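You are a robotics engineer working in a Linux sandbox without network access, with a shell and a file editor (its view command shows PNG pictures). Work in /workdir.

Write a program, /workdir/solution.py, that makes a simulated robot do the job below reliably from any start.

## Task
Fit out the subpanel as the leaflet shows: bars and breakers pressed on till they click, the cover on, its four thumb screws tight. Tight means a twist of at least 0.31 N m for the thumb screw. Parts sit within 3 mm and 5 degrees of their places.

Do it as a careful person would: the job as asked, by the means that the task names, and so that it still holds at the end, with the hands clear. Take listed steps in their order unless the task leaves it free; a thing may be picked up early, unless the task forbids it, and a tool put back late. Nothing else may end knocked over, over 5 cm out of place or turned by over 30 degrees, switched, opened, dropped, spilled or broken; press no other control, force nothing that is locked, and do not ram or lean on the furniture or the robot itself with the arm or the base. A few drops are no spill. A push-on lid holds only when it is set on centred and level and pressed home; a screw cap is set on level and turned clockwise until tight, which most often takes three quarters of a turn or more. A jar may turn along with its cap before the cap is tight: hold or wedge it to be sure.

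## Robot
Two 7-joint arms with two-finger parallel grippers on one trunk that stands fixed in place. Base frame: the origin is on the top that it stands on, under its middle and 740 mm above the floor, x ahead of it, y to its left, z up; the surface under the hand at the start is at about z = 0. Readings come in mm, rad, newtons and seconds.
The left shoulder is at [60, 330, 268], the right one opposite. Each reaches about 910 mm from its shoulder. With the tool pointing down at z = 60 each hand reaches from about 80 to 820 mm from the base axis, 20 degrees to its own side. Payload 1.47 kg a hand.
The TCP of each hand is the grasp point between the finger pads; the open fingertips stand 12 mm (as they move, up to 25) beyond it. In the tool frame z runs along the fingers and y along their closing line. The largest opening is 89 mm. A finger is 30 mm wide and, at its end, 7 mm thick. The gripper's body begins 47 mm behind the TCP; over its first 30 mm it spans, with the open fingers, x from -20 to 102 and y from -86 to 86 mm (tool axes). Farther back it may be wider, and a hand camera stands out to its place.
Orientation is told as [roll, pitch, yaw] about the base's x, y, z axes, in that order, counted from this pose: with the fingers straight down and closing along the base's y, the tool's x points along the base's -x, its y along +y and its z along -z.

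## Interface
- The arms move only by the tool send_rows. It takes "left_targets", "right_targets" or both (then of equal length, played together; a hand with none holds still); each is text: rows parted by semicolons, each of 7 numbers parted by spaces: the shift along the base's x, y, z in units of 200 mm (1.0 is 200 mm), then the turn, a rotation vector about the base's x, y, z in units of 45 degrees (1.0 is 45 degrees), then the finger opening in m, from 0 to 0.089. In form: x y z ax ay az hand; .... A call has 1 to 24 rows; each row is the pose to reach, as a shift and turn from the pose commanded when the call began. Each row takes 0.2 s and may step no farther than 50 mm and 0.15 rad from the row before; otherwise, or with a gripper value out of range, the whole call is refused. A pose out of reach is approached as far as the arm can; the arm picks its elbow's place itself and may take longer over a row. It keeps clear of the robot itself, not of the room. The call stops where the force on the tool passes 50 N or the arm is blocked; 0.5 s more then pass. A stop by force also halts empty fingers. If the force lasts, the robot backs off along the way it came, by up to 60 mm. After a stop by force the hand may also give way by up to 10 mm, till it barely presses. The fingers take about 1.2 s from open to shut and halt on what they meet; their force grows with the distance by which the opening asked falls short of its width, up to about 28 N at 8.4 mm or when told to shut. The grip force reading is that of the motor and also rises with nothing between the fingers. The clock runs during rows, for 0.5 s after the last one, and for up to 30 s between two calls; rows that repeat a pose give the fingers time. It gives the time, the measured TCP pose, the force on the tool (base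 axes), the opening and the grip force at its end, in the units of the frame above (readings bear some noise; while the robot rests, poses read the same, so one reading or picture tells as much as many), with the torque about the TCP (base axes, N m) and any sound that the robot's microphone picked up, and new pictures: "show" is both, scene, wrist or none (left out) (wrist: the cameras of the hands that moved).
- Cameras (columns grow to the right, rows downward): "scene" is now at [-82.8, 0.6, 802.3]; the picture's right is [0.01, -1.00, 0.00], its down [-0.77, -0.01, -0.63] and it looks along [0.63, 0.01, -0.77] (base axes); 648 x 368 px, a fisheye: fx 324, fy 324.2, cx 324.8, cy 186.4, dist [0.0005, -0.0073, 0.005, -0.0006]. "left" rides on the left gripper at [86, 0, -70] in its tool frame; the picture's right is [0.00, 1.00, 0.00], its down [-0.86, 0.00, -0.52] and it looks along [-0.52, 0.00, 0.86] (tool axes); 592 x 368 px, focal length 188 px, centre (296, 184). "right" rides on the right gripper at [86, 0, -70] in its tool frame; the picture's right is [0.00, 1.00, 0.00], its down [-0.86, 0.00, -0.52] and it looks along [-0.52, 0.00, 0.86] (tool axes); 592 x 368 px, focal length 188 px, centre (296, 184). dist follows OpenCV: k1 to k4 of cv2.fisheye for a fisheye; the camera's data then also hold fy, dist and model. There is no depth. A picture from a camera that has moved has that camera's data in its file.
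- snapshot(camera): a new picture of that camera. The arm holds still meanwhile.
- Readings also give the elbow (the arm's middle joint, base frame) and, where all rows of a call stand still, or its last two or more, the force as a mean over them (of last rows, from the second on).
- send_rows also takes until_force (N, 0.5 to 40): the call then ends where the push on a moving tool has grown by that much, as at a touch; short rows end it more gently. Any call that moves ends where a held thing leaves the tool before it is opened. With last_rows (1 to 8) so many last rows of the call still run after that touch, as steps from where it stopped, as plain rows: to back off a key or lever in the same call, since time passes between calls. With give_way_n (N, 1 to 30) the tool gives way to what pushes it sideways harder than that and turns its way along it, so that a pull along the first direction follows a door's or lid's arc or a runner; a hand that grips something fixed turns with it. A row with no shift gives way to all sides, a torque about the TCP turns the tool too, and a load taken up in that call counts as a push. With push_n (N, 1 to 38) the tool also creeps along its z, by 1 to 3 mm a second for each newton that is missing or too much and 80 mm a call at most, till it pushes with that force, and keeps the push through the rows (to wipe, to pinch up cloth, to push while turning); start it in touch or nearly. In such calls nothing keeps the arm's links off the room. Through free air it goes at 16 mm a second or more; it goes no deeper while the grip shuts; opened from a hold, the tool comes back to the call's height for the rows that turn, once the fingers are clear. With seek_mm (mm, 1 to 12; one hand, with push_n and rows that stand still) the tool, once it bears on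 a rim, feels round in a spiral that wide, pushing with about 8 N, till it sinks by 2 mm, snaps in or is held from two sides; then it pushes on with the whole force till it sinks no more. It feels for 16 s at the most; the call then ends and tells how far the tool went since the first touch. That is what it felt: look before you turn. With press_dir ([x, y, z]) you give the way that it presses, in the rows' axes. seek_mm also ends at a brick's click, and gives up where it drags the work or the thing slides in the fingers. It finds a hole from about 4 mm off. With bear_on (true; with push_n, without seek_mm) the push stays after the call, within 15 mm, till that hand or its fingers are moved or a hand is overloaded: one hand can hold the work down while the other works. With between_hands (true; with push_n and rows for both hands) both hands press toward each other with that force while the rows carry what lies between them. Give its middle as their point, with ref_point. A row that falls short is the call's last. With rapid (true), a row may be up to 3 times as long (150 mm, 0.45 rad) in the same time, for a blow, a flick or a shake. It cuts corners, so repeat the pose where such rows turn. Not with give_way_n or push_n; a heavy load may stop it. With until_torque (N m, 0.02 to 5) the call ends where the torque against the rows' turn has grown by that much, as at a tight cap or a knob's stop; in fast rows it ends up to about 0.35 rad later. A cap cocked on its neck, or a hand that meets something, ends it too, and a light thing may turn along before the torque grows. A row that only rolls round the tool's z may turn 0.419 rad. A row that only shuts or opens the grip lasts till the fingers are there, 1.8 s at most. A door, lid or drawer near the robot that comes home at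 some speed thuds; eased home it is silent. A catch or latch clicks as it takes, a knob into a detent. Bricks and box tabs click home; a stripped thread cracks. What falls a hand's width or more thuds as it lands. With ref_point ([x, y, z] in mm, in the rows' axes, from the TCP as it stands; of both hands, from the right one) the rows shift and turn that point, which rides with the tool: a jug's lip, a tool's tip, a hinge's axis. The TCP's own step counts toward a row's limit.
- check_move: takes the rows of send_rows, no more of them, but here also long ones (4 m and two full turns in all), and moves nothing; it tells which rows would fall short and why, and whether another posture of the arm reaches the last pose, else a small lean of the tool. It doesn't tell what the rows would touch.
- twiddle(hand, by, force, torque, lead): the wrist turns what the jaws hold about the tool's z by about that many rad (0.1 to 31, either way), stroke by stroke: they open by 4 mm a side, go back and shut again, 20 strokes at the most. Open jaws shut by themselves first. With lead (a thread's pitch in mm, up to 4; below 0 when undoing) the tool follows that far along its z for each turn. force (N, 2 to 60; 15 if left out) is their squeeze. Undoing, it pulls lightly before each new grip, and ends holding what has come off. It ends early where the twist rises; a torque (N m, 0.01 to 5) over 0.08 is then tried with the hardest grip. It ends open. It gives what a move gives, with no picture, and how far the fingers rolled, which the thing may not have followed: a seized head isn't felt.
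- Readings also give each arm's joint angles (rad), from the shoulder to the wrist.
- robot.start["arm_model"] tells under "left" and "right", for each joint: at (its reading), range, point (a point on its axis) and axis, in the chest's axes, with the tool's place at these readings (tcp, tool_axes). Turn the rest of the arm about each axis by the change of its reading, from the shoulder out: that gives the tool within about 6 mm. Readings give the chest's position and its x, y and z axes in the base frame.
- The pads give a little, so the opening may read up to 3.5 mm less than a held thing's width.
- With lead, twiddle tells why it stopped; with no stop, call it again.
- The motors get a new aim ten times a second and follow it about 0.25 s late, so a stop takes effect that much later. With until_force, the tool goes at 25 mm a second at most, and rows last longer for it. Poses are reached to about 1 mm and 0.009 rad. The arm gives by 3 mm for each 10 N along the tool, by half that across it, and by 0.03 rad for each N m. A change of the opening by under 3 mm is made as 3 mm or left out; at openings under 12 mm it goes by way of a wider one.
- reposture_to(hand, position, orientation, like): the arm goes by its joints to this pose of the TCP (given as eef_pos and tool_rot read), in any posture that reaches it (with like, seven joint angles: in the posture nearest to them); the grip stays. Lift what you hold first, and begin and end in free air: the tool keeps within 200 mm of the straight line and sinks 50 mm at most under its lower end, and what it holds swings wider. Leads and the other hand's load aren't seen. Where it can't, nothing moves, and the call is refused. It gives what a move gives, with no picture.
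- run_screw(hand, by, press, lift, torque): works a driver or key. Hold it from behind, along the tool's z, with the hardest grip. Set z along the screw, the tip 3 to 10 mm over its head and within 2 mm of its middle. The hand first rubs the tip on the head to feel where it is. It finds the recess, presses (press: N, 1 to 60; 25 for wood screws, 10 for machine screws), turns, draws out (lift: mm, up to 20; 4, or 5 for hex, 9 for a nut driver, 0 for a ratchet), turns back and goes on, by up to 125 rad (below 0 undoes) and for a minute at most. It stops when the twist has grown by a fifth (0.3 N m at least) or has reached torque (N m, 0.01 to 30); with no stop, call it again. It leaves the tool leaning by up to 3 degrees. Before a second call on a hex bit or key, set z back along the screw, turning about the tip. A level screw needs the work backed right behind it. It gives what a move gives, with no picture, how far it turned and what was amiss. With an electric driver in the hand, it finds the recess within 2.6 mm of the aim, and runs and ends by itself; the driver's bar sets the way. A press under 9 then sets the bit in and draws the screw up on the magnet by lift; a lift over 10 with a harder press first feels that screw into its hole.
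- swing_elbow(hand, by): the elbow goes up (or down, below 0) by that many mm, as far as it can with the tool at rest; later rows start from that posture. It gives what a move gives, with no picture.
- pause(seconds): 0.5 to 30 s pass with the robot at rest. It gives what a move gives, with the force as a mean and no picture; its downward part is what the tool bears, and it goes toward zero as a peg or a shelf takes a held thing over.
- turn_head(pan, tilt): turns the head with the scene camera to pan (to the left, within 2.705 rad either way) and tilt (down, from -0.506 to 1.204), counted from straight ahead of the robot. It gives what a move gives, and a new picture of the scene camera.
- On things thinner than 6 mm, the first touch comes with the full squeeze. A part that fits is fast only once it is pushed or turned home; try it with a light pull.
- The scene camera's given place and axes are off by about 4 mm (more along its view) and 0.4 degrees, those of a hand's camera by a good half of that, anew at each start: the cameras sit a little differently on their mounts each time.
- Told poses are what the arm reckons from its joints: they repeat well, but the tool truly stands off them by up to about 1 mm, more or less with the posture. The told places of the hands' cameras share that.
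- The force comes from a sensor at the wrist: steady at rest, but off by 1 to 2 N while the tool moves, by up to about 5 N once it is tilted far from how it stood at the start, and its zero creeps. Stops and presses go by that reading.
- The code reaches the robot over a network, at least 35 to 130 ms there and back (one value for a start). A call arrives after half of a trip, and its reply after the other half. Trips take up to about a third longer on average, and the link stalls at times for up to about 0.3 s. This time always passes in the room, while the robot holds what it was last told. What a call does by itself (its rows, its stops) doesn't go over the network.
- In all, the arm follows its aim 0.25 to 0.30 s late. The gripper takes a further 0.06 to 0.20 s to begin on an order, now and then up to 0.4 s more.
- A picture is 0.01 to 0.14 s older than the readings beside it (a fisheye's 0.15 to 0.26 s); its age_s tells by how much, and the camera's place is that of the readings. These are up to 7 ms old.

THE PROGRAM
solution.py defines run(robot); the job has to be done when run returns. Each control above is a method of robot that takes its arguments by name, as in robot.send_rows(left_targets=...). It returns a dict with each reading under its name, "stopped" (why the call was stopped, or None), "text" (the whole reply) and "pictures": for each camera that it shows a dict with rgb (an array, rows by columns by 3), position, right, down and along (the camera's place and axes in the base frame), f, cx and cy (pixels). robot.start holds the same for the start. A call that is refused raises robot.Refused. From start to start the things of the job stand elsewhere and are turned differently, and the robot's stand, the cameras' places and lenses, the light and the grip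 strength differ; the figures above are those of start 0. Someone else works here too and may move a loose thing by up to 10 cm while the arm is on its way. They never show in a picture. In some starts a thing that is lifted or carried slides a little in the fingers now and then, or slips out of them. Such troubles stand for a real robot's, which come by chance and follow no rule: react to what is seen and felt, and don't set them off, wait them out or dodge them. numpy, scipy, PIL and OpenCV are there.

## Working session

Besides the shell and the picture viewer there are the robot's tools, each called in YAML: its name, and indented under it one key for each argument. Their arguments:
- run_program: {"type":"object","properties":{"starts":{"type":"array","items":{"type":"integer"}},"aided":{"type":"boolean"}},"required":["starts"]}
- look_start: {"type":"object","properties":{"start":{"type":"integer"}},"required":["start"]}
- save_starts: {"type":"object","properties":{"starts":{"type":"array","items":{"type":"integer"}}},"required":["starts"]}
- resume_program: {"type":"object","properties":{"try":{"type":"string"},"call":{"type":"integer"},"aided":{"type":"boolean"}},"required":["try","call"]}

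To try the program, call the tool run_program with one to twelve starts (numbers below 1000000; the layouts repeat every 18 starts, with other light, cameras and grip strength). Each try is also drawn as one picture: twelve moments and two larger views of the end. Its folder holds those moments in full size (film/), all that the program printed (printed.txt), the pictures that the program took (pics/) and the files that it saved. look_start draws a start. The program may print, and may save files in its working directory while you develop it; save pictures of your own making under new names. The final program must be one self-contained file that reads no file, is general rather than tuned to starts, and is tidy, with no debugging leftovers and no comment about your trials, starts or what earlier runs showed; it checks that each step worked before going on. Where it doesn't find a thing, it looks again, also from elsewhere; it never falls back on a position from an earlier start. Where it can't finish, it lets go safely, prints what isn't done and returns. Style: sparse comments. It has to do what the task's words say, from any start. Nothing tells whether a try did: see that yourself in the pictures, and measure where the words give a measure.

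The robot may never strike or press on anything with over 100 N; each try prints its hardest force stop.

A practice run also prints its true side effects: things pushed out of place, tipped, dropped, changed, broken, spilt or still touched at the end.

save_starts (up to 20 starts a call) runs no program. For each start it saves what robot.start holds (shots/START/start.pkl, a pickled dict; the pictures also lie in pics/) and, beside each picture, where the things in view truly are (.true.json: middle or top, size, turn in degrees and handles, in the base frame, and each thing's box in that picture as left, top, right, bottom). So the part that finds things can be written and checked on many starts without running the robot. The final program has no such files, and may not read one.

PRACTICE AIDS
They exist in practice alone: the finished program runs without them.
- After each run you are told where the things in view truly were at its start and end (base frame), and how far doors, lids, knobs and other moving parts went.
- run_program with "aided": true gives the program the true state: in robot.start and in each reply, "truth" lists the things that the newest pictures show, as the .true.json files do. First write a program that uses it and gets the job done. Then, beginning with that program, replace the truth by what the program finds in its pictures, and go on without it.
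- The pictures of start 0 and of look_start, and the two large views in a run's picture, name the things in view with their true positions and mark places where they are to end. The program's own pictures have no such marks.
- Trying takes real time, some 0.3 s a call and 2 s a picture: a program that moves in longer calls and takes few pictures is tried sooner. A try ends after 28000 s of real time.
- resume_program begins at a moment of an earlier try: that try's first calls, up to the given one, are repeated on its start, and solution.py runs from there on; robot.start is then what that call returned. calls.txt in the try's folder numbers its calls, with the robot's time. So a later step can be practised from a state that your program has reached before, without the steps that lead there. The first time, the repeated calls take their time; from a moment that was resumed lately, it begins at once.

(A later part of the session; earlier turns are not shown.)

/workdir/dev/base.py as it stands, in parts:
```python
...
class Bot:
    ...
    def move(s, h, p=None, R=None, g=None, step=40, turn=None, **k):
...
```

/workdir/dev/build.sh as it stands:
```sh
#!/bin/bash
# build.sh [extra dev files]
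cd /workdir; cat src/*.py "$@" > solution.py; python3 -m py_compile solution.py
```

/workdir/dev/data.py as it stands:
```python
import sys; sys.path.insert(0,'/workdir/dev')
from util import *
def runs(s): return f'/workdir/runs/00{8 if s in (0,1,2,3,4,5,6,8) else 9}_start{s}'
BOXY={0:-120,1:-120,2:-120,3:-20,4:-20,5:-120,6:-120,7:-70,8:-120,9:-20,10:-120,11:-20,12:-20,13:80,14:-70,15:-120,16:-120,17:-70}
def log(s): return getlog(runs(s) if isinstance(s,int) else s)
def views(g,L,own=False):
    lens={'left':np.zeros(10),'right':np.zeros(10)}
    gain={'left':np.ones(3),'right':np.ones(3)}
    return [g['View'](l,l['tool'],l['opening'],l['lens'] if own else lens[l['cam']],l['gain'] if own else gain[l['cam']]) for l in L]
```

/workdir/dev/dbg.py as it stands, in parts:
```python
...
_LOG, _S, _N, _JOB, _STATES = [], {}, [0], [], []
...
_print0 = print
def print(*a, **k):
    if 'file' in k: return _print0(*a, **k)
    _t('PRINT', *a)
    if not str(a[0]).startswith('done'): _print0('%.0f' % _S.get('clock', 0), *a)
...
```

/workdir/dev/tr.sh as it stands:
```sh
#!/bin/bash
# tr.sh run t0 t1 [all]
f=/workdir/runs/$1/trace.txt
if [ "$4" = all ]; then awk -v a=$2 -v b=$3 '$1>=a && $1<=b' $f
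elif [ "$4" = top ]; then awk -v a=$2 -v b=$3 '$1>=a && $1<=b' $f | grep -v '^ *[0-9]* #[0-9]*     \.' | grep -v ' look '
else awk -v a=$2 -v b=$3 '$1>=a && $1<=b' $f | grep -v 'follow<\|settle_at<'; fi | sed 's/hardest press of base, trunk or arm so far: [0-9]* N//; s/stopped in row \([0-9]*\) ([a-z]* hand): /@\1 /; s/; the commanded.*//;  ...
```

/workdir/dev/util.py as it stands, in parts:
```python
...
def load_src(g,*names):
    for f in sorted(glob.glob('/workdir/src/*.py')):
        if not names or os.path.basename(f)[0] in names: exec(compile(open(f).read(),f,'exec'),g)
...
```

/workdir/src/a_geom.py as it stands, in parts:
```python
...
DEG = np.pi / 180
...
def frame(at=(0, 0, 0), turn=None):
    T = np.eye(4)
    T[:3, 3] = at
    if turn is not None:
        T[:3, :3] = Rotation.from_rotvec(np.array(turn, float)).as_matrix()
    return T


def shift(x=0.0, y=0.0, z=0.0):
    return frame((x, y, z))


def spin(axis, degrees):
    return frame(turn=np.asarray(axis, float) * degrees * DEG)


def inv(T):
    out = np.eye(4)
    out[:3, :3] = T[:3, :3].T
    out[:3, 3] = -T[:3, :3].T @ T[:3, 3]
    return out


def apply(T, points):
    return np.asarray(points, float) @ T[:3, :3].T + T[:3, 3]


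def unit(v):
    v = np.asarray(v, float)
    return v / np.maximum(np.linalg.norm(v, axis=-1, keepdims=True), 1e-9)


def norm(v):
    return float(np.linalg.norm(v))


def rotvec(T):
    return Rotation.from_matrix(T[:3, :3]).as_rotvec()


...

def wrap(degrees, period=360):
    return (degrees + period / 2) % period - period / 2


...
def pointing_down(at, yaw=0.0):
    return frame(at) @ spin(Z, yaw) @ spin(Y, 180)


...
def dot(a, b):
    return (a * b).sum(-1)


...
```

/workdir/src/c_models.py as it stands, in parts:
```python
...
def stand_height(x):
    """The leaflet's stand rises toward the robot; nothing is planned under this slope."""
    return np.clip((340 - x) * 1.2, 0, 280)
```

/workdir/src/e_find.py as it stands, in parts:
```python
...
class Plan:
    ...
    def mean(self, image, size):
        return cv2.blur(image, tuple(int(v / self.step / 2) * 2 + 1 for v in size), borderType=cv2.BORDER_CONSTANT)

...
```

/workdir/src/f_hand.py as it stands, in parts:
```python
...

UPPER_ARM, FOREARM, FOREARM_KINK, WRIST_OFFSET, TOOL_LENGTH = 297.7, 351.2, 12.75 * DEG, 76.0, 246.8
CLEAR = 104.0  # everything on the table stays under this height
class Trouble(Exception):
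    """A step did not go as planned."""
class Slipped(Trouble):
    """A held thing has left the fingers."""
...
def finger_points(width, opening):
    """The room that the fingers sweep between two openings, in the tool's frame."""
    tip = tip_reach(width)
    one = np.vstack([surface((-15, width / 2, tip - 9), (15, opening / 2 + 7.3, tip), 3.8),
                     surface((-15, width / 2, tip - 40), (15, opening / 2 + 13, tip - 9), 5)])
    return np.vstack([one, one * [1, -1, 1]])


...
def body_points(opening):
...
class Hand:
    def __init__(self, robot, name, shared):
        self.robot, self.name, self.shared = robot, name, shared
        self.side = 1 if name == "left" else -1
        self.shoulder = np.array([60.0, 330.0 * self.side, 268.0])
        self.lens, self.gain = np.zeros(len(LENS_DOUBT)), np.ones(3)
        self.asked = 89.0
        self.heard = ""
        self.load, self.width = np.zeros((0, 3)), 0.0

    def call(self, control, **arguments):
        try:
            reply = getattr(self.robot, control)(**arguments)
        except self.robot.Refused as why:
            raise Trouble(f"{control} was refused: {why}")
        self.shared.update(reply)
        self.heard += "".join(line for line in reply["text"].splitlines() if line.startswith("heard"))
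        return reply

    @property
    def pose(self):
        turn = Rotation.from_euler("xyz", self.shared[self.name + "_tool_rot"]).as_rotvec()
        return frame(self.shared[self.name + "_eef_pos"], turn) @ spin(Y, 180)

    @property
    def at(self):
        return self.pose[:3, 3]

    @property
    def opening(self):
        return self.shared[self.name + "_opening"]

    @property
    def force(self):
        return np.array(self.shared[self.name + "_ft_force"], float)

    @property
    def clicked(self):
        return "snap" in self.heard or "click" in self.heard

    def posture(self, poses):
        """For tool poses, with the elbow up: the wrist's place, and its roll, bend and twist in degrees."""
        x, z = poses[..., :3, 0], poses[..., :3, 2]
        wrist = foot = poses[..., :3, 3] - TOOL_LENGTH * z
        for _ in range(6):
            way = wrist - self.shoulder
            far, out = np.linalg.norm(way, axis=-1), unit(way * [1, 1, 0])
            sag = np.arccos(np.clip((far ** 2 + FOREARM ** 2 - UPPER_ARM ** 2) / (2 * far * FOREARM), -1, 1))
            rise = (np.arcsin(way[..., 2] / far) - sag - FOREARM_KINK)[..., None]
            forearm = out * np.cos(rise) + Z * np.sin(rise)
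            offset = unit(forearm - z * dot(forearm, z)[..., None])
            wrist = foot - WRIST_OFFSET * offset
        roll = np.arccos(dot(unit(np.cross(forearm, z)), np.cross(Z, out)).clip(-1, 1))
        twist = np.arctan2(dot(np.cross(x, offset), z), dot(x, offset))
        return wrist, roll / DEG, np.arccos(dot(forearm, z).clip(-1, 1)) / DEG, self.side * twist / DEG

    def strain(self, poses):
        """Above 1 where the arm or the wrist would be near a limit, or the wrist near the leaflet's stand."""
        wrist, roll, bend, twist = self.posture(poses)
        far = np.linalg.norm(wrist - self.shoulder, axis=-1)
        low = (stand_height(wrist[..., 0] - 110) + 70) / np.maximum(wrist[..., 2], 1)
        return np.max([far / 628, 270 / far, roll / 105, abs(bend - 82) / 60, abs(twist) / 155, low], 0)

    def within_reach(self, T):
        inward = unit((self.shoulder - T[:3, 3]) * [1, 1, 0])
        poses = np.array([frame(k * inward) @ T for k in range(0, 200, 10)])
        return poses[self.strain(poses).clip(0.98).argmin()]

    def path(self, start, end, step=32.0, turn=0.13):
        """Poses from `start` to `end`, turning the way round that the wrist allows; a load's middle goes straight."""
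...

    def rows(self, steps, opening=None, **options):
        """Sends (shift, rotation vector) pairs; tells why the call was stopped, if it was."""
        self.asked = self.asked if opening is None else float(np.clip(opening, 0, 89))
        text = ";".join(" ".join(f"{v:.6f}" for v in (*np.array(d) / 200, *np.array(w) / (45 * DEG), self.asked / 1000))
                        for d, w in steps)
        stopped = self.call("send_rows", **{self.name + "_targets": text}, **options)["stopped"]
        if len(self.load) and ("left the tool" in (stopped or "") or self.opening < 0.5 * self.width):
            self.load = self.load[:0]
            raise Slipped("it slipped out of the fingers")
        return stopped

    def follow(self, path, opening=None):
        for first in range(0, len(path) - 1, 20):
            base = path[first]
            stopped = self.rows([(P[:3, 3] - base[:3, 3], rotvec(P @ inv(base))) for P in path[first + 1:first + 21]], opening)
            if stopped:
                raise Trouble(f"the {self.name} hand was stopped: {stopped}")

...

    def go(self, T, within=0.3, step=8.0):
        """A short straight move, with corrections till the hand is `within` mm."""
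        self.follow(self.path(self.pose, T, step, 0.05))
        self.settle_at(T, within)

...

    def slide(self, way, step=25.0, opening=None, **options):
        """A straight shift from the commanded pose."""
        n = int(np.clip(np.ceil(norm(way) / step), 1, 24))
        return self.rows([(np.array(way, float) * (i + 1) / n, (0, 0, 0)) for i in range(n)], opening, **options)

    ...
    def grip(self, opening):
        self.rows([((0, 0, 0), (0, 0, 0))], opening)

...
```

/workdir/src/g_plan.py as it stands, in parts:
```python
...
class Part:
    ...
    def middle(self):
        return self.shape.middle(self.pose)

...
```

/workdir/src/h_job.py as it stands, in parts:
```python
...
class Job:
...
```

```bash
cd /workdir && dev/tr.sh 012_start6 1000 3000 top | grep -v "fit \|in_hand" | cut -c1-170 | head -70
```

```text
1026 #593 INSPECT screw [413.9 139.8 31.8] -> [414 138.2 45.9] tilt 180 yaw -1.3 cpu 0
1026 #593 PLAN screw [414 138.2 45.9] tilt 180 yaw -1.3 -> [433.9 179.8 45.9] tilt 180 yaw 180.0 right cost 203 w 5 op 17 rel 15 g [ 0 0 -16.7] leans 0 0 cpu 1.5
1074 #620 INSPECT screw [433.9 179.8 31.8] -> [434.7 182.9 45.9] tilt 180 yaw -178.7 cpu 0
1074 #620 PLAN screw [434.7 182.9 45.9] tilt 180 yaw -178.7 -> [477.6 253.4 30.3] tilt 90 yaw -105.0 left cost 159 w 5 op 17 rel 15 g [-17.8 0 -11.3] leans 30 60 cpu 1.5
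1129 #649 INSPECT screw [473.9 239.8 30.3] -> [476.9 254.6 30.1] tilt 90 yaw -105.6 cpu 0
1129 #649 PLAN screw [476.9 254.6 30.1] tilt 90 yaw -105.6 -> [ 580.7 -267.2 51 ] tilt 0 yaw -29.9 left cost 54 w 25 op 37 rel 35 g [-14.6 0 38.8] leans 60 30 cpu 0.9
1238 #722 PRINT screw: it does not go into its place; trying again
1238 #722 LET GO
1256 #730 INSPECT screw [474.1 242.8 116.9] -> [480.5 254.4 28.4] tilt 89 yaw -125.2 cpu 0
1256 #730 PLAN screw [480.5 254.4 28.4] tilt 89 yaw -125.2 -> [580.1 28.8 51 ] tilt 0 yaw -74.9 left cost 72 w 25 op 31 rel 35 g [-19 5 37.5] leans 68 23 cpu 1.3
1361 #810 PRINT screw: it does not go into its place; trying again
1361 #810 LET GO
1380 #819 INSPECT screw [476.5 242.5 116 ] -> [489.8 246 28.2] tilt 88 yaw -121.8 cpu 0
1380 #819 PLAN screw [489.8 246 28.2] tilt 88 yaw -121.8 -> [414.1 28.5 51 ] tilt 0 yaw -149.9 left cost 49 w 25 op 37 rel 35 g [-15.9 -0.2 39 ] leans 65 22 cpu 0.9
1394 #825 PRINT screw: the fingers met something; trying again
1394 #825 LET GO
1403 #830 INSPECT screw [486.5 234 28.7] -> [489.4 246.3 28.2] tilt 88 yaw -121.8 cpu 0
1403 #830 PLAN screw [489.4 246.3 28.2] tilt 88 yaw -121.8 -> [414.1 28.5 51 ] tilt 0 yaw -149.9 left cost 69 w 25 op 37 rel 35 g [-15.9 -0.2 39 ] leans 65 22 cpu 1.1
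1420 #839 PRINT screw: the fingers met something; trying again
1420 #839 LET GO
1429 #844 INSPECT screw [486.7 234.1 28.7] -> [489.8 246 28.1] tilt 88 yaw -123.0 cpu 0
1429 #844 PLAN screw [489.8 246 28.1] tilt 88 yaw -123.0 -> [ 580.7 -267.2 51 ] tilt 0 yaw 90.1 right cost 71 w 25 op 37 rel 35 g [-19.1 -0.2 33.7] leans 20 67 cpu 1.1
1443 #851 PRINT screw: the right hand does not get to [481 214 132]; trying again
1443 #851 LET GO
1455 #857 INSPECT screw [486.3 232.3 28.6] -> [489.7 246 28.1] tilt 88 yaw -123.6 cpu 0
1455 #857 PLAN screw [489.7 246 28.1] tilt 88 yaw -123.6 -> [ 580.7 -267.2 51 ] tilt 0 yaw 90.1 right cost 71 w 25 op 37 rel 35 g [-19.1 -0.2 33.7] leans 20 67 cpu 1.0
1469 #864 PRINT screw: the right hand does not get to [481 214 132]; trying again
1469 #864 LET GO
1482 #870 INSPECT screw [486 232.4 28.6] -> [489.4 246.2 29.6] tilt 92 yaw 77.7 cpu 0
1482 #870 PLAN screw [489.4 246.2 29.6] tilt 92 yaw 77.7 -> [580.1 28.8 51 ] tilt 0 yaw -104.9 left cost 99 w 25 op 37 rel 35 g [-19.1 0 33.7] leans 25 68 cpu 1.1
1579 #953 PRINT screw: it does not go into its place; trying again
1579 #953 LET GO
1597 #961 INSPECT screw [485.6 234 116.7] -> [488.8 246.5 28.2] tilt 92 yaw 82.7 cpu 1
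1597 #961 PLAN screw [488.8 246.5 28.2] tilt 92 yaw 82.7 -> [ 580.7 -267.2 51 ] tilt 0 yaw -29.9 left cost 79 w 25 op 37 rel 35 g [-18.1 -0.1 36.8] leans 62 30 cpu 1.0
1714 #1036 PRINT screw: it does not go into its place; trying again
1714 #1036 LET GO
1733 #1044 INSPECT screw [486.8 234.7 117 ] -> [489 245.6 28.1] tilt 89 yaw -110.6 cpu 1
1733 #1044 PLAN screw [489 245.6 28.1] tilt 89 yaw -110.6 -> [414.1 28.5 51 ] tilt 0 yaw -149.9 left cost 50 w 25 op 37 rel 35 g [-15.9 0 39 ] leans 67 22 cpu 1.2
1837 #1128 PRINT screw: it does not go into its place; trying again
1837 #1128 LET GO
1856 #1136 INSPECT screw [486.7 233.6 116.5] -> [488.9 246.4 28.4] tilt 88 yaw -100.5 cpu 0
1856 #1136 PLAN screw [488.9 246.4 28.4] tilt 88 yaw -100.5 -> [414.1 28.5 51 ] tilt 0 yaw -149.9 left cost 49 w 25 op 37 rel 35 g [-15.9 0 39 ] leans 65 23 cpu 1.0
1960 #1216 PRINT screw: it does not go into its place; trying again
1960 #1216 LET GO
1979 #1224 INSPECT screw [486 234.3 116.2] -> [487.3 246.2 28 ] tilt 89 yaw -88.1 cpu 1
1979 #1224 PLAN screw [487.3 246.2 28 ] tilt 89 yaw -88.1 -> [414.1 28.5 51 ] tilt 0 yaw -149.9 left cost 49 w 25 op 37 rel 35 g [-15.9 0.1 39 ] leans 66 23 cpu 1.3
2083 #1301 PRINT screw: it does not go into its place; trying again
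2083 #1301 LET GO
2095 #1305 PRINT thumb screw 1: it could not be fitted
2095 #1305 PRINT not done: thumb screw 1, thumb screw 2, thumb screw 3, thumb screw 4
2095 #1305 LET GO
2102 #1307 END
```

```bash
cd /workdir && dev/tr.sh 012_start6 1129 1200 | grep -v " look " | cut -c1-160 | head -40; cat dev/k2.py | head -30; cat dev/util.py
```

```text
1129 #649 INSPECT screw [473.9 239.8 30.3] -> [476.9 254.6 30.1] tilt 90 yaw -105.6 cpu 0
1129 #649 PLAN screw [476.9 254.6 30.1] tilt 90 yaw -105.6 -> [ 580.7 -267.2 51 ] tilt 0 yaw -29.9 left cost 54 w 25 op 37 rel 35 g [-14.6 0 38.8] leans 60 30 c
1142 #652  l lower<travel<pick [466 217.6 90 ] ln [ 58 -16] yaw -106 F [-0.1 -0.3 0.1] op 36.4
1142 #653 fit pick d [0.9 1.3 0 ] turn [0 0 0] m 0.71
1149 #655  l lower<pick [467.2 218.4 44.4] ln [ 58 -16] yaw -106 F [-0.4 -0.5 0.3] op 36.4
1150 #656  l grip<pick [467.2 218.4 44.4] ln [ 58 -16] yaw -106 F [-0.5 -0.6 0.1] op 24.4
1166 #661  l lower<travel<put [ 568.8 -260.7 108.2] ln [-15 -26] yaw -30 F [ 0 -0.3 0.4] op 24.4
1166 #662 in_hand d [ 2.9 0 0.1] turn [ 0 -0.2 0 ] m 0.37
1166 #662 fit sighted d [-0.9 -0.6 0 ] turn [0 0 0] m 0.98
1173 #668  l lower<put [ 570.2 -262.2 99.8] ln [-15 -26] yaw -30 F [ 0 -0.3 1.3] op 24.4 @7 TOUCH
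1174 #669  l slide<put [ 569.8 -262.1 110.4] ln [-15 -26] yaw -30 F [ 0 -0.5 -0.1] op 24.4
1174 #670 in_hand d [ 0.5 0 0 ] turn [0 0.2 0 ] m 0.45
1174 #670 fit sighted d [-0.7 -0.4 0 ] turn [0 0 0] m 0.99
1177 #672  l lower<put [ 570.3 -262.6 99.6] ln [-15 -26] yaw -30 F [ 0.1 -0.3 0.9] op 24.4 @7 TOUCH
1178 #673  l slide<put [ 570.2 -262.1 110.6] ln [-15 -26] yaw -30 F [ 0 0 -0.1] op 24.4
1178 #674 in_hand d [-0.1 0 0 ] turn [0 0.1 0 ] m 0.40
1178 #674 fit sighted d [-1 -0.5 0 ] turn [0 0 0] m 0.99
1186 #680  l lower<put [ 569.7 -261.3 97.6] ln [-15 -26] yaw -30 F [ 0 0 -0.3] op 24.4 @8 TOUCH
1187 #681  l slide<put [ 569.9 -261.3 112.1] ln [-15 -26] yaw -30 F [-0.1 -0.3 0.1] op 24.4
1187 #682 in_hand d [ 0.1 0 0 ] turn [0 0.1 0 ] m 0.44
1187 #682 fit sighted d [ 0.1 -0.8 0 ] turn [0 0 0] m 0.95
1190 #684  l lower<put [ 571.2 -263.4 99.6] ln [-15 -26] yaw -30 F [ 0.1 -0.4 1.2] op 24.4 @6 TOUCH
1191 #685  l slide<put [ 571.1 -263.1 110.5] ln [-15 -26] yaw -30 F [-0.5 -0.3 0 ] op 24.4
1191 #686 in_hand d [-0.1 0 0 ] turn [0 0.2 0 ] m 0.46
1191 #686 fit sighted d [ 0 -0.7 0 ] turn [0 0 0] m 0.98
1198 #692  l lower<put [ 571.5 -262.4 99.5] ln [-15 -27] yaw -30 F [ 0.1 -0.7 1.4] op 24.4 @8 TOUCH
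1199 #693  l slide<put [ 571.2 -262.3 110.2] ln [-15 -27] yaw -30 F [ 0.2 -0.3 0.2] op 24.4
1199 #694 in_hand d [-0.5 0 0 ] turn [0 0 0] m 0.45
1199 #694 fit sighted d [ 0.4 -0.8 0 ] turn [0 0 0] m 1.00
import sys; sys.path.insert(0,'dev')
from data import *
g={}; load_src(g); globals().update({k:v for k,v in g.items() if not k.startswith('__')})
ims=[]
for s,t,kind in ((0,1103,'screw'),(6,935,'screw'),(7,965,'screw'),(7,929,'screw'),(0,1308,'screw'),(6,133,'silver'),(0,1414,'screw'),(7,1180,'screw')):
    L=log(f'runs/012_start{s}'); i=min((i for i in range(len(L)) if L[i]['tag'].startswith('put')),key=lambda i:abs(L[i]['clock']-t)); v=views(g,L[i:i+1],True)[0].from_tool()
    grasp=pointing_down((0,0,42.3 if kind=='screw' else 28),0 if kind=='screw' else 90)
    f=fit(SHAPES[kind],inv(grasp),[v],'xzb',(4,3,2,1.5,1.5),hold=(.05,2,1)); print(s,i,f.match,(f.pose-inv(grasp))[:3,3],rotvec(f.pose@grasp)/DEG)
    ims.append(draw(g,v,[(SHAPES[kind],inv(grasp))],sc=4,crop=(95,95,296,205),gamma=.5))
sheet(ims,4)
import pickle,sys,glob,os
import numpy as np,cv2
np.set_printoptions(precision=2,suppress=True,linewidth=170)
def load_src(g,*names):
    for f in sorted(glob.glob('/workdir/src/*.py')):
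        if not names or os.path.basename(f)[0] in names: exec(compile(open(f).read(),f,'exec'),g)
def draw(g,view,items,sc=3,crop=None,gamma=.7,pad=25):
    im=cv2.resize(view.rgb[...,::-1],None,fx=sc,fy=sc,interpolation=cv2.INTER_CUBIC);im=(255*(im/255.)**gamma).astype(np.uint8)
    allp=[]
    for k,(sh,T) in enumerate(items):
        idx=sh.seen(g['apply'](g['inv'](T),view.eye));P=g['apply'](T,sh.rows[idx,:3]);uv=view.project(P);ok=view.shows(P)
        for p,o in zip(uv,ok):
            if o: cv2.circle(im,tuple(int(v) for v in ((p+.5)*sc-.5)*8),int(7 if sc<4 else 11),[(0,255,255),(255,0,255),(255,255,0),(0,255,0)][k%4],-1,cv2.LINE_AA,3)
        allp.append(uv)
    if crop:
        c=view.project(items[0][1][:3,3]) if len(crop)==2 else crop[2:]
        w,h=crop[:2];x=int(np.clip(c[0]-w/2,0,592-w));y=int(np.clip(c[1]-h/2,0,368-h))
        im=im[int(y*sc):int(y*sc)+int(h*sc),int(x*sc):int(x*sc)+int(w*sc)]
    return im
def sheet(ims,cols,name='/workdir/v/m.png'):
    ims=list(ims)
    while len(ims)%cols: ims.append(ims[0]*0)
    cv2.imwrite(name,np.vstack([np.hstack(ims[i:i+cols]) for i in range(0,len(ims),cols)]))
def getlog(run):
    L=pickle.load(open(run+'/log.pkl','rb'))
    for l in L:
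        if l['rgb'].ndim<3: l['rgb']=cv2.imdecode(l['rgb'],1)
    return L
```

```bash
cd /workdir && for r in runs/012_start*; do echo == $r; grep -A3 "grip<pick<" $r/trace.txt | grep "grip<pick\|rise<pick" | grep "op 2[45]\." | sed 's/hardest press.*N//; s/stopped in row \([0-9]*\) ([a-z]* hand): /@\1 /; s/; the commanded.*//; s/  */ /g; s/<carry//; s/follow<//; s/<pick//; s/ln \[[^]]*\]//' | awk '{$2="";$3=""; printf "%s%s", $0, (NR%2?" |":"\n")}' | cut -c1-170 | head -14; echo; done
```

```text
== runs/012_start0
357   r rise [400.6 292.5 176.2] yaw -89 F [-0.5 -0.1 -1.2] op 25.7 @4 the held thing left the tool |1055   l grip [601.3 118.5 49. ] yaw -120 F [ 0.1 0.2 -0.3] op 24.8
1058   l rise [600.1 117.8 145.2] yaw -120 F [-0.4 0.8 -0.6] op 24.8 |1096   r grip [414.5 27.5 92.5] yaw -135 F [ 1.2 -3.3 -0.5] op 24.8
1098   r rise [414. 28.3 145.4] yaw -135 F [-0.3 -1.3 -0.5] op 24.5 |1298   l grip [601.7 238.6 49.2] yaw -120 F [-0.3 -0.3 -0.3] op 24.8
1300   l rise [600.8 238.3 147.1] yaw -120 F [-0.1 0.1 -0.9] op 24.8 |1405   l grip [601.5 238.9 49.1] yaw -120 F [-0.4 0.3 -0.7] op 24.5
1406   l rise [600.9 238.8 146.1] yaw -120 F [-0.2 0.1 -1.1] op 24.5 |1520   l grip [600.3 237.5 48.6] yaw -106 F [ 0.2 -0.2 -0.1] op 24.8
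1521   l rise [599.4 237.9 146.4] yaw -106 F [-0.5 0. -1.3] op 24.8 |1548   l grip [522.8 149. 60.3] yaw -106 F [-0.2 -0.4 -0.3] op 24.8
1550   l rise [522.2 149.1 146.3] yaw -106 F [ 0.1 0.2 -0.7] op 24.8 |1657   l grip [521.4 149.1 60. ] yaw -105 F [-0.2 0.1 -0.4] op 24.8
1659   l rise [521.8 149.6 146.6] yaw -105 F [ 0.1 -0.2 -1. ] op 24.8 |1760   l grip [521.9 150.5 60. ] yaw 106 F [-0.2 0.9 -0.7] op 24.8
1761   l rise [521.5 150.3 146.6] yaw 106 F [-0.4 0. -0.8] op 24.8 |1855   l grip [521.4 149.4 60.3] yaw 105 F [-0.5 0. 0.4] op 24.8
1856   l rise [521.4 149.4 146.7] yaw 105 F [ 0.2 -0.1 -0.4] op 24.8 |1958   l grip [521.9 149.7 60.4] yaw 105 F [ 0.2 0.8 -0.3] op 24.8
1960   l rise [521.5 150. 146.8] yaw 106 F [-0.2 0. -0.9] op 24.8 |2050   l grip [521.6 149.3 60. ] yaw 105 F [ 0.1 0.4 -0.8] op 24.8
2051   l rise [521.4 150.2 146.9] yaw 105 F [ 0.1 0.5 -0.6] op 24.8 |2149   l grip [521.2 150.1 59.9] yaw 105 F [ 0.2 0.7 -0.1] op 24.8
2151   l rise [520.9 150. 146.2] yaw 105 F [-0.6 0.3 -0.4] op 24.8 |2253   l grip [522.1 149.9 58.8] yaw 105 F [-0.2 0.4 -0.2] op 24.5
2254   l rise [521.1 149.6 145.9] yaw 105 F [-0.1 -0.3 -0.7] op 24.5 |2348   l grip [521.3 149.7 59.3] yaw -105 F [-0.5 0.2 0.1] op 25.1

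== runs/012_start13

== runs/012_start3

== runs/012_start6
882   l grip [597.8 145.3 49.3] yaw -167 F [-0.7 -0.2 0.1] op 24.8 |884   l rise [597.9 145.6 146.5] yaw -167 F [-0.4 -0.4 -0.6] op 24.8
929   r grip [413.9 28.9 93.8] yaw -135 F [ 2. -1.7 0.6] op 24.8 |930   r rise [413.5 29.9 147.2] yaw -135 F [0.6 0.3 0. ] op 24.8
1150   l grip [467.2 218.4 44.4] yaw -106 F [-0.5 -0.6 0.1] op 24.4 |1152   l rise [467.4 218.9 131.2] yaw -106 F [-0.2 -0.2 0. ] op 24.4
1276   l grip [476.1 218.5 48.2] yaw -114 F [-0.2 -0.2 0.3] op 24.8 |1278   l rise [476. 218.3 135.5] yaw -114 F [-0.1 -0.7 0.2] op 24.8
1499   l grip [481.6 213.8 47. ] yaw 76 F [ 0.9 -0.7 0.9] op 24.4 |1501   l rise [480.6 213.9 134.7] yaw 76 F [ 0.4 -0.3 -0.2] op 24.4
1622   l grip [481.5 210.6 45. ] yaw -102 F [ 0.1 -0.5 0.6] op 24.8 |1623   l rise [481.7 211.5 134.4] yaw -102 F [ 0.4 -0.2 0. ] op 24.8
1753   l grip [482.3 208.9 44.3] yaw -101 F [ 0. -0.2 0.9] op 24.8 |1754   l rise [481.6 208.9 132.6] yaw -101 F [ 0. -0.4 0.5] op 24.8
1876   l grip [482. 210.4 46. ] yaw -101 F [-0.1 0. 0.4] op 24.8 |1877   l rise [481.3 210.6 133.4] yaw -101 F [ 0.2 -0.3 -0.1] op 24.8
1997   l grip [480.9 210. 44.7] yaw -100 F [-0.3 -0.5 0.4] op 24.8 |1998   l rise [480.9 209.9 133.1] yaw -100 F [ 0.1 -0.6 0.1] op 24.8

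== runs/012_start7
920   l grip [688. 119.4 42.9] yaw -77 F [-0.5 -0.7 0.3] op 24.9 |922   l rise [688.5 118.6 146.9] yaw -77 F [-0.4 -0.7 -0.2] op 24.9
959   r grip [580.9 77.6 93.5] yaw -105 F [-1. -0.1 0.3] op 24.4 |960   r rise [580.7 78.1 146.6] yaw -105 F [-0.2 0.4 -0.6] op 24.4
1169   l grip [577.4 258.3 49.7] yaw -105 F [-0.6 -1.1 0. ] op 24.9 |1172   l rise [577.9 257.9 145.3] yaw -105 F [-0.6 -1. -0.6] op 24.9
1351   l grip [585.3 382.8 49.8] yaw -165 F [-0.5 -1.4 0.1] op 24.9 |1353   l rise [585. 381.9 146.8] yaw -165 F [-0.6 -1.3 -0.6] op 24.9
1551   l grip [588. 320.6 49.6] yaw -105 F [-1.1 -1.4 -0.1] op 24.9 |1552   l rise [587.3 321.6 146.1] yaw -105 F [-1.3 -1.4 -0.4] op 24.9

== runs/012_start8
```

```bash
cd /workdir && for r in runs/012_start*; do grep -H "F \[[^]]* -[1-9][0-9]\.[0-9]*\]" $r/trace.txt | sed 's/hardest press.*N//; s/  */ /g; s/.*start//; s/.trace.txt//' | cut -c1-170 | head -5; done; dev/tr.sh 012_start0 1080 1125 all | grep -v " look " | cut -c1-170; cat runs/012_start0/calls.txt | sed -n '1,3p'; ls runs/012_start0
```

```text
0:2694 #1836 . r follow<rise<pick<carry [414.7 19.7 136.4] ln [-2. 1.] yaw -150 F [ 4.9 -6.7 -28.6] op 25.1
0:2695 #1837 . r follow<rise<travel<put [412.2 22. 146.9] ln [-1. 1.] yaw -150 F [ 2.1 -4.9 -28.5] op 25.1
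1080 #625  l follow<travel<park<use [449.8 499.6 260.2] ln [0 0] yaw 150 F [-0.1 0.2 -0.7] op 34.4
1084 #626  r follow<travel<pick [413.9 26.8 139 ] ln [0 0] yaw -135 F [-0.3 -1.4 -0.4] op 36.9
1084 #627 fit pick d [0.8 0.6 0 ] turn [0 0 0] m 0.82
1086 #628  r follow<go<pick [414.3 27.9 139 ] ln [0 0] yaw -135 F [-0.2 -1.4 0 ] op 36.9
1086 #629  r settle_at<go<pick [414 28.9 138.6] ln [0 0] yaw -135 F [-0.1 -1.5 -0.2] op 36.9
1087 #630  r settle_at<go<pick [415.1 28.7 138.6] ln [0 0] yaw -135 F [-0.1 -1.3 -0.3] op 36.9
1088 #631  r settle_at<go<pick [415.1 28.8 138.6] ln [0 0] yaw -135 F [-0.1 -1.4 -0.2] op 36.9
1089 #632  r settle_at<go<pick [414.1 27.9 139.8] ln [0 0] yaw -135 F [ 0 -0.9 -0.1] op 36.9
1094 #633  r lower<pick [414.1 27.9 92.5] ln [0 0] yaw -135 F [-0.3 -0.8 -0.3] op 36.9
1096 #634  r grip<pick [414.5 27.5 92.5] ln [ 0 0] yaw -135 F [ 1.2 -3.3 -0.5] op 24.8
1098 #635  r follow<rise<pick [414 28.3 145.4] ln [ 0 0] yaw -135 F [-0.3 -1.3 -0.5] op 24.5
1101 #636  r follow<travel<put [ 579.9 -267.5 146 ] ln [0 0] yaw -135 F [-0.1 -0.8 -0.3] op 24.5
1103 #637  r lower<travel<put [ 580.2 -267.6 110.8] ln [0 0] yaw -135 F [-0.3 -1.1 -0.6] op 24.5
1103 #638 in_hand d [ 7.3 0 -0.7] turn [0 12.3 0 ] m 0.65
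1103 #638 fit sighted d [-1 -0.5 0 ] turn [0 0 0] m 0.95
1105 #639  r follow<go<put [ 579.8 -267.8 111.5] ln [-9 9] yaw -135 F [-0.1 -1.6 -0.7] op 24.5
1106 #640  r follow<go<put [ 580.3 -267.5 102.5] ln [-9 9] yaw -135 F [-0.1 -1.7 -0.6] op 24.5
1107 #641  r lower<put [ 580.7 -267.4 102.2] ln [-9 9] yaw -135 F [-0.1 -1.8 -0.2] op 24.5 @4 TOUCH
1108 #642  r slide<put [ 581.2 -267.7 111.2] ln [-9 9] yaw -135 F [ 0 -1.7 -0.8] op 24.5
1108 #643 in_hand d [-10.3 0 6.1] turn [ 0 -12.2 0 ] m 0.74
1108 #643 fit sighted d [-0.9 -0.7 0 ] turn [0 0 0] m 0.92
1110 #644  r follow<go<put [ 580.8 -267.1 117.5] ln [0 0] yaw -135 F [-0.2 -1.1 -0.6] op 24.5
1111 #645  r follow<go<put [ 581.7 -267.2 107.9] ln [0 0] yaw -135 F [-0.3 -1.2 -0.6] op 24.5
1112 #646  r settle_at<go<put [ 581.7 -265.9 107.6] ln [0 0] yaw -135 F [-0.3 -1 -0.5] op 24.5
1112 #647  r settle_at<go<put [ 580.7 -267.1 107.7] ln [0 0] yaw -135 F [-0.3 -1 -0.6] op 24.5
1113 #648  r settle_at<go<put [ 581.4 -265.9 108.5] ln [0 0] yaw -135 F [-0.2 -1.1 -0.7] op 24.5
1114 #649  r settle_at<go<put [ 581.8 -267.2 108.4] ln [0 0] yaw -135 F [-0.2 -1 -0.6] op 24.5
1117 #650  r lower<put [ 581.3 -267.4 101.7] ln [0 0] yaw -135 F [-0.1 -1.7 -0.3] op 24.5 @10 TOUCH
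1118 #651  r slide<put [ 581.5 -267.6 117.2] ln [0 0] yaw -135 F [ 0.1 -1 -0.7] op 24.5
1118 #652 in_hand d [ 0.5 0 0 ] turn [0 0 0] m 0.62
1118 #652 fit sighted d [-1 -0.5 0 ] turn [0 0 0] m 0.94
1119 #653  r follow<go<put [ 581.3 -264.9 107.4] ln [0 0] yaw -135 F [-0.1 -1.2 -0.5] op 24.5
1120 #654  r settle_at<go<put [ 581.2 -265.1 107.7] ln [0 0] yaw -135 F [ 0 -1.3 -0.5] op 24.5
1121 #655  r settle_at<go<put [ 581.3 -266.6 108.8] ln [0 0] yaw -135 F [ 0 -1.2 -0.5] op 24.5
1122 #656  r settle_at<go<put [ 580.1 -266.3 107.6] ln [0 0] yaw -135 F [-0.2 -1.5 -0.6] op 24.5
1122 #657  r settle_at<go<put [ 581.2 -265.1 107.7] ln [0 0] yaw -135 F [-0.3 -1.1 -0.3] op 24.5
1125 #658  r lower<put [ 580.8 -265.5 102.5] ln [0 0] yaw -135 F [-0.2 -1 -0.1] op 24.5 @9 TOUCH
1 1.2 s send_rows
2 5.0 s reposture_to
3 8.6 s reposture_to
calls.txt
film
film.png
log.pkl
pics
printed.txt
solution.py
states.pkl
trace.txt
```

```bash
cd /workdir
python3 - <<'E'
import re
p='/workdir/src/f_hand.py'; s=open(p).read()
a=s.index('    def posture(self, poses):'); b=s.index('    def rows(self')
s=s[:a]+'''    @property
    def joints(self):
        return np.array(self.shared[self.name + "_joint angles"]) / DEG * self.mirror

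    def posture(self, poses):
        """For tool poses, with the elbow up: the wrist's place and the joint angles in degrees."""
        x, z = poses[..., :3, 0], poses[..., :3, 2]
        wrist = foot = apply_each(poses, -WRIST[2] * Z)
        upper, lower = norm(UPPER_ARM), norm(FOREARM)
        for _ in range(7):
            way = wrist - self.shoulder
            far, out = np.linalg.norm(way, axis=-1), unit(way * [1, 1, 0])
            pitch = np.arccos(way[..., 2] / far)
            shoulder = pitch - corner(upper, far, lower) - np.arcsin(UPPER_ARM[0] / upper)
            elbow = pitch + corner(lower, far, upper) - np.arcsin(FOREARM[0] / lower)
            forearm = out * np.sin(elbow)[..., None] + Z * np.cos(elbow)[..., None]
            offset = unit(forearm - z * dot(forearm, z)[..., None])
            wrist = foot + WRIST[0] * offset
        angles = [np.arctan2(out[..., 1], out[..., 0]), shoulder, 0 * far, elbow - shoulder,
                  turn_about(forearm, np.cross(Z, out), np.cross(forearm, z)), np.arccos(dot(forearm, z).clip(-1, 1)), turn_about(z, offset, x)]
        return wrist, np.stack(angles, -1) / DEG

    def tool_at(self, joints):
        T = frame(self.shoulder)
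        for axis, degrees, link in zip((Z, Y) * 4, joints, (0, 0, UPPER_ARM, FOREARM, 0, WRIST, 0)):
            T = T @ spin(axis, degrees) @ frame(link)
        return T @ spin(Z, 180)

    def strain(self, poses):
        """Above 1 where a joint would be near its limit, or the upper arm or the wrist near the leaflet's stand."""
        wrist, joints = self.posture(poses)
        pan, shoulder, _, elbow, roll, bend, twist = np.moveaxis(joints, -1, 0)
        stoop = 1 + (shoulder - np.interp(-self.side * pan, [10, 30], [48, 60])) / 150
        low = (stand_height(wrist[..., 0] - 110) + 70) / np.maximum(wrist[..., 2], 1)
        return np.max([stoop, 1 + (52 - elbow) / 200, elbow / 155, abs(roll) / 105, abs(bend - 82) / 60, abs(twist) / 148, low], 0)

    def within_reach(self, T):
        inward = unit((self.shoulder - T[:3, 3]) * [1, 1, 0])
        poses = np.array([frame(k * inward) @ T for k in range(0, 200, 10)])
        return poses[self.strain(poses).clip(0.98).argmin()]

'''+s[b:]
s=s.replace('''UPPER_ARM, FOREARM, FOREARM_KINK, WRIST_OFFSET, TOOL_LENGTH = 297.7, 351.2, 12.75 * DEG, 76.0, 246.8''','''UPPER_ARM, FOREARM, WRIST = np.array([(52.5, 0, 293), (-77.5, 0, 342.5), (-76, 0, 246.8)])''')
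s=s.replace('''        self.shoulder = np.array([60.0, 330.0 * self.side, 268.0])
''','''        self.shoulder = np.array([60.0, 330.0 * self.side, 268.0])
        self.mirror = np.resize([-self.side, 1], 7)
''')
open(p,'w').write(s)
p='/workdir/src/a_geom.py'; s=open(p).read()
s=s.replace('''def unit(v):''','''def apply_each(poses, point):
    return poses[..., :3, :3] @ point + poses[..., :3, 3]


def unit(v):''')
s=s.replace('''def wrap(degrees''','''def turn_about(axis, u, v):
    return np.arctan2(dot(np.cross(u, v), axis), dot(u, v))


def corner(a, b, opposite):
    """A triangle's angle between its sides a and b."""
    return np.arccos(np.clip((a ** 2 + b ** 2 - opposite ** 2) / (2 * a * b), -1, 1))


def wrap(degrees''')
open(p,'w').write(s)
E
cat > dev/k4.py <<'E'
import sys; sys.path.insert(0,'dev')
from util import *
g={}; load_src(g); globals().update({k:v for k,v in g.items() if not k.startswith('__')})
L=pickle.load(open('runs/012_start6/log.pkl','rb'))
H={n:Hand(None,n,{}) for n in ('left','right')}
e=[];e2=[]
for l in L:
    h=H[l['cam']]; q=np.array(l['joints'])/DEG*h.mirror
    T=h.tool_at(q); e.append([norm((T-l['tool'])[:3,3]),norm(rotvec(T@inv(l['tool'])))/DEG])
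    T=h.tool_at(h.posture(l['tool'])[1]); e2.append([norm((T-l['tool'])[:3,3]),norm(rotvec(T@inv(l['tool'])))/DEG])
print(np.max(e,0),np.max(e2,0))
for l in L[::25]: print(l['cam'],(np.array(l['joints'])/DEG*H[l['cam']].mirror).round(),H[l['cam']].posture(l['tool'])[1].round(),H[l['cam']].strain(l['tool']).round(2))
E
python3 dev/k4.py
```

```text
Traceback (most recent call last):
  File "/workdir/dev/k4.py", line 8, in <module>
    h=H[l['cam']]; q=np.array(l['joints'])/DEG*h.mirror
                              ~^^^^^^^^^^
KeyError: 'joints'
```

```bash
cd /workdir && cat > dev/k4.py <<'E'
import sys; sys.path.insert(0,'dev')
from util import *
import re
g={}; load_src(g); globals().update({k:v for k,v in g.items() if not k.startswith('__')})
H={n[0]:Hand(None,n,{}) for n in ('left','right')}
for line in open('runs/015_start7/trace.txt'):
    m=re.search(r'\. (\w) .*?\[(.*?)\] ln \[(.*?)\] yaw (\S+) .*J \[(.*?)\]',line)
    if not m: continue
    h=H[m[1]]; f=lambda s:np.array(s.split(),float); T0=frame(f(m[2]),np.append(f(m[3]),0)*DEG)@pointing_down((0,0,0),float(m[4])); q=f(m[5])*h.mirror
    T=h.tool_at(q); T2=h.tool_at(h.posture(T0)[1])
    if np.random.rand()<.4: print(m[1],'fk %.0f %.0f'%(norm((T-T0)[:3,3]),norm(rotvec(T@inv(T0)))/DEG),'ik %.1f %.1f'%(norm((T2-T0)[:3,3]),norm(rotvec(T2@inv(T0)))/DEG),q,h.posture(T0)[1].round(),h.strain(T0).round(2))
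rng=np.random.default_rng(0);h=H['l'];e=[]
for i in range(2000):
    T=frame(rng.uniform((350,-100,40),(700,550,200)),np.append(rng.uniform(-.9,.9,2),0))@pointing_down((0,0,0),rng.uniform(0,360))
    if h.strain(T)<=1: T2=h.tool_at(h.posture(T)[1]); e.append([norm((T2-T)[:3,3]),norm(rotvec(T2@inv(T)))/DEG])
print(len(e),np.percentile(e,[50,99,100],axis=0))
E
python3 dev/k4.py
```

```text
r fk 1 1 ik 0.0 0.0 [-102.  -22.   88.   97.   22.   84.  163.] [   0.    2.    0.   98.   -0.   80. -180.] 1.22
l fk 5 1 ik 0.0 0.0 [ -1. -17.   1. 118.  -0.  80.  -0.] [  0. -17.   0. 118.   0.  79.   0.] 0.76
r fk 1 1 ik 0.0 0.0 [ 26.  34.  21.  61.   9. 108.  47.] [ 38.  33.   0.  60.  19. 110.  41.] 0.96
l fk 6 1 ik 0.0 0.0 [ -1.  39. -52.  94.  33.  64. -61.] [-42.  27.   0.  95.  -0.  58. -42.] 0.79
l fk 4 1 ik 0.0 0.0 [  9.  55. -74.  91.  54.  76.  72.] [-42.  27.   0.  95.   0.  58. 102.] 0.78
l fk 6 1 ik 0.0 0.0 [ 10.  58. -78.  91.  58.  79. 106.] [-42.  27.   0.  95.   0.  58. 138.] 0.93
l fk 4 1 ik 0.0 0.0 [ 27.  29. -31.  97.  17.  58. -10.] [ 1. 26.  0. 97.  0. 57.  1.] 0.85
l fk 6 1 ik 0.0 0.0 [ -7.  46. -19.  69.  15.  68. -26.] [-19.  44.   0.  69.  -0.  67. -19.] 0.94
l fk 3 1 ik 0.0 0.0 [ 22.   6. -23. 107.   2.  68.  -1.] [  0.   5.   0. 107.   0.  68.   0.] 0.72
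l fk 11 1 ik 0.0 0.0 [-23.   6.  23. 107.  -3.  68.   2.] [ -0.   5.   0. 107.  -0.  68.  -0.] 0.72
1008 [[0.   0.  ]
 [0.11 0.  ]
 [0.39 0.  ]]
```

```bash
cd /workdir && python3 - <<'E'
p='/workdir/src/f_hand.py'; s=open(p).read()
a=s.index('    def follow(self, path'); b=s.index('    def slide(self')
s=s[:a]+'''    def go(self, T, step=8.0):
        """A short straight move; a load turns about its middle."""
        pivot = self.load.mean(0) if len(self.load) else np.zeros(3)
        way, turn = apply(T, pivot) - apply(self.pose, pivot), rotvec(T @ inv(self.pose))
        n = int(np.clip(np.ceil(max(norm(way) / step, norm(turn) / 0.04)), 1, 24))
        stopped = self.rows([(way * k / n, turn * k / n) for k in range(1, n + 1)], ref_point=list(self.pose[:3, :3] @ pivot))
        if stopped or norm(self.at - T[:3, 3]) > 4:
            raise Trouble(f"the {self.name} hand does not get to {np.round(T[:3, 3])}")

    def too_low(self, T):
        """By how much a pose has to be lifted for the gripper and its load to be above everything."""
        return max(0, CLEAR - apply(T, np.vstack([finger_points(0, 40), body_points(60), self.load]))[:, 2].min())

    def rise(self, step=25.0):
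        if self.too_low(self.pose) > 3:
            self.slide(self.too_low(self.pose) * Z, step)

    def swing(self, T):
        turn = Rotation.from_matrix((T @ spin(Y, 180))[:3, :3]).as_euler("xyz")
        like = self.posture(T)[1] * self.mirror * DEG
        stopped = self.move("reposture_to", hand=self.name, position=list(T[:3, 3]), orientation=list(turn), like=list(like))
        if stopped:
            raise Trouble(f"the {self.name} hand was stopped: {stopped}")

    def travel(self, T, opening=None):
        """Goes up, by the joints over everything, and carefully down to a pose."""
        self.rise()
        above = shift(z=self.too_low(T)) @ T
        for _ in range(4):
            poses = [self.tool_at(joints) for joints in np.linspace(self.joints, self.posture(above)[1], 11)]
            dip = max(map(self.too_low, poses))
            if dip < 6:
                break
            self.swing(shift(z=dip + 10) @ poses[5])
        self.swing(above)
        if opening is not None and abs(opening - self.asked) > 1:
            self.grip(opening)
        if above[2, 3] - T[2, 3] > 3 and self.lower(T[2, 3], 5, 6):
            raise Trouble(f"the {self.name} hand met something on its way down")

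    def unwind(self):
        """Takes the arm to its waiting place, with the elbow up and the wrist in the middle of its range."""
        if self.at[2] < 320:
            self.slide((0, 0, 330 - self.at[2]), 40)
        self.swing(pointing_down((450, 330 * self.side, 330), 180))

    def park(self):
        T = pointing_down((450, 500 * self.side, 260), 150 * self.side)
        if norm(self.at - T[:3, 3]) > 20:
            self.travel(T)

'''+s[b:]
a=s.index('    def rows(self'); b=s.index('    def go(self')
s=s[:a]+'''    def move(self, control, **arguments):
        """Tells why a moving call was stopped, if it was."""
        stopped = self.call(control, **arguments)["stopped"]
        if len(self.load) and ("left the tool" in (stopped or "") or self.opening < 0.5 * self.width):
            self.load = self.load[:0]
            raise Slipped("it slipped out of the fingers")
        return stopped

    def rows(self, steps, opening=None, **options):
        """Sends (shift, rotation vector) pairs."""
        self.asked = self.asked if opening is None else float(np.clip(opening, 0, 89))
        text = ";".join(" ".join(f"{v:.6f}" for v in (*np.array(d) / 200, *np.array(w) / (45 * DEG), self.asked / 1000))
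                        for d, w in steps)
        return self.move("send_rows", **{self.name + "_targets": text}, **options)

'''+s[b:]
open(p,'w').write(s)
E
cat > dev/t7.py <<'E'
def _run0(robot):
    job = Job(robot); L, R = job.left, job.right
    R.unwind(); L.unwind()
    def note(*a): _print0(*a, file=_F)
    c = _S['clock']
    for p, yaw, lean in (((560, 330, 250), 180, 0), ((560, 310, 250), 180, 0), ((560, 330, 140), 90, 0), ((500, -60, 140), 180, 0), ((500, -60, 140), 0, 0), ((660, 400, 140), 240, 0), ((470, 215, 120), -106, 58), ((600, 300, 120), 106, -58), ((500, 0, 140), 100, 0)):
        T = frame(p, X * lean * DEG) @ pointing_down((0, 0, 0), yaw); j = L.joints; n = _N[0]
        L.travel(T); note('R', p, 'dq', abs(L.joints - j).max().round(), 'dt %.1f' % (_S['clock'] - c), 'calls', _N[0] - n, 'err', L.at - T[:3, 3], rotvec(L.pose @ inv(T)) / DEG, 'J', L.joints.round(), 'strain %.2f' % L.strain(T)); c = _S['clock']
    for d in (Y, X, Z):
        p0 = L.at.copy(); out = []; cmd = 0
        for k in [1] * 12 + [-1] * 12:
            L.slide(0.2 * k * d); cmd += .2 * k; out.append(L.at - p0)
        note('S', d); [note('S  ', np.array(out)[:, i]) for i in range(3)]
    rng = np.random.default_rng(0)
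    for mode in ('swing', 'rows'):
        out = []; T0 = pointing_down((500, 0, 140), 100); L.swing(T0); cmd = T0[:3, 3].copy()
        for k in range(10):
            p = T0[:3, 3] + rng.uniform(-3, 3, 3)
            if mode == 'swing': L.swing(pointing_down(p, 100))
            else: L.slide(p - cmd); cmd = p
            a = L.at - p; L.slide((0, 0, -15), 3); b = L.at - p + (0, 0, 15); L.slide((0, 0, -15), 3); e = L.at - p + (0, 0, 30); L.slide((0, 0, 30))
            out.append([*a, *b, *e])
        note('M', mode); [note('M', r) for r in np.array(out).T]
E
dev/build.sh dev/dbg.py dev/t7.py
```

```text
(no output)
```

run_program:
  starts: [7]
  aided: true

```text
start 7: the program ran to its end; ended at 208 s after 174 calls; force stops 0; side effects: none; picture: runs/016_start7/film.png
truly, at the start (base frame, mm): dead front cover middle [385.0, -485.0, 38.0], turned -154.0 degrees; double breaker middle [362.0, 344.0, 51.0], turned 99.0 degrees; plug-on breaker middle [505.0, 168.0, 51.0], turned 99.0 degrees; plug-on breaker middle [472.0, 381.0, 51.0], turned 99.0 degrees; plug-on breaker middle [392.0, 150.0, 51.0], turned 99.0 degrees; plug-on breaker middle [497.0, 221.0, 51.0], turned 99.0 degrees; plug-on breaker middle [382.0, 212.0, 51.0], turned 99.0 degrees; plug-on breaker middle [481.0, 328.0, 51.0], turned 99.0 degrees; plug-on breaker middle [489.0, 274.0, 51.0], turned 99.0 degrees; plug-on breaker middle [372.0, 274.0, 51.0], turned 99.0 degrees; neutral bar middle [636.0, 339.0, 24.0], turned -97.0 degrees; ground bar middle [634.0, 232.0, 24.0], turned 99.0 degrees; thumb screw middle [689.0, 119.0, 14.0], turned 166.0 degrees; thumb screw middle [577.0, 258.0, 21.0], turned 99.0 degrees; thumb screw middle [568.0, 317.0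, 21.0], turned 99.0 degrees; thumb screw middle [559.0, 376.0, 21.0], turned 99.0 degrees
truly, at the end (base frame, mm): dead front cover middle [385.0, -485.0, 38.0], turned -154.0 degrees; double breaker middle [362.0, 344.0, 51.0], turned 99.0 degrees; plug-on breaker middle [505.0, 168.0, 51.0], turned 99.0 degrees; plug-on breaker middle [472.0, 381.0, 51.0], turned 99.0 degrees; plug-on breaker middle [392.0, 150.0, 51.0], turned 99.0 degrees; plug-on breaker middle [497.0, 221.0, 51.0], turned 99.0 degrees; plug-on breaker middle [382.0, 212.0, 51.0], turned 99.0 degrees; plug-on breaker middle [481.0, 328.0, 51.0], turned 99.0 degrees; plug-on breaker middle [489.0, 274.0, 51.0], turned 99.0 degrees; plug-on breaker middle [372.0, 274.0, 51.0], turned 99.0 degrees; neutral bar middle [636.0, 339.0, 24.0], turned -97.0 degrees; ground bar middle [634.0, 232.0, 24.0], turned 99.0 degrees; thumb screw middle [689.0, 119.0, 14.0], turned 166.0 degrees; thumb screw middle [577.0, 258.0, 21.0], turned 99.0 degrees; thumb screw middle [568.0, 317.0, 21.0], turned 99.0 degrees; thumb screw middle [559.0, 376.0, 21.0], turned 99.0 degrees
end 207.5 calls 174 pics 0 cpu 1
```

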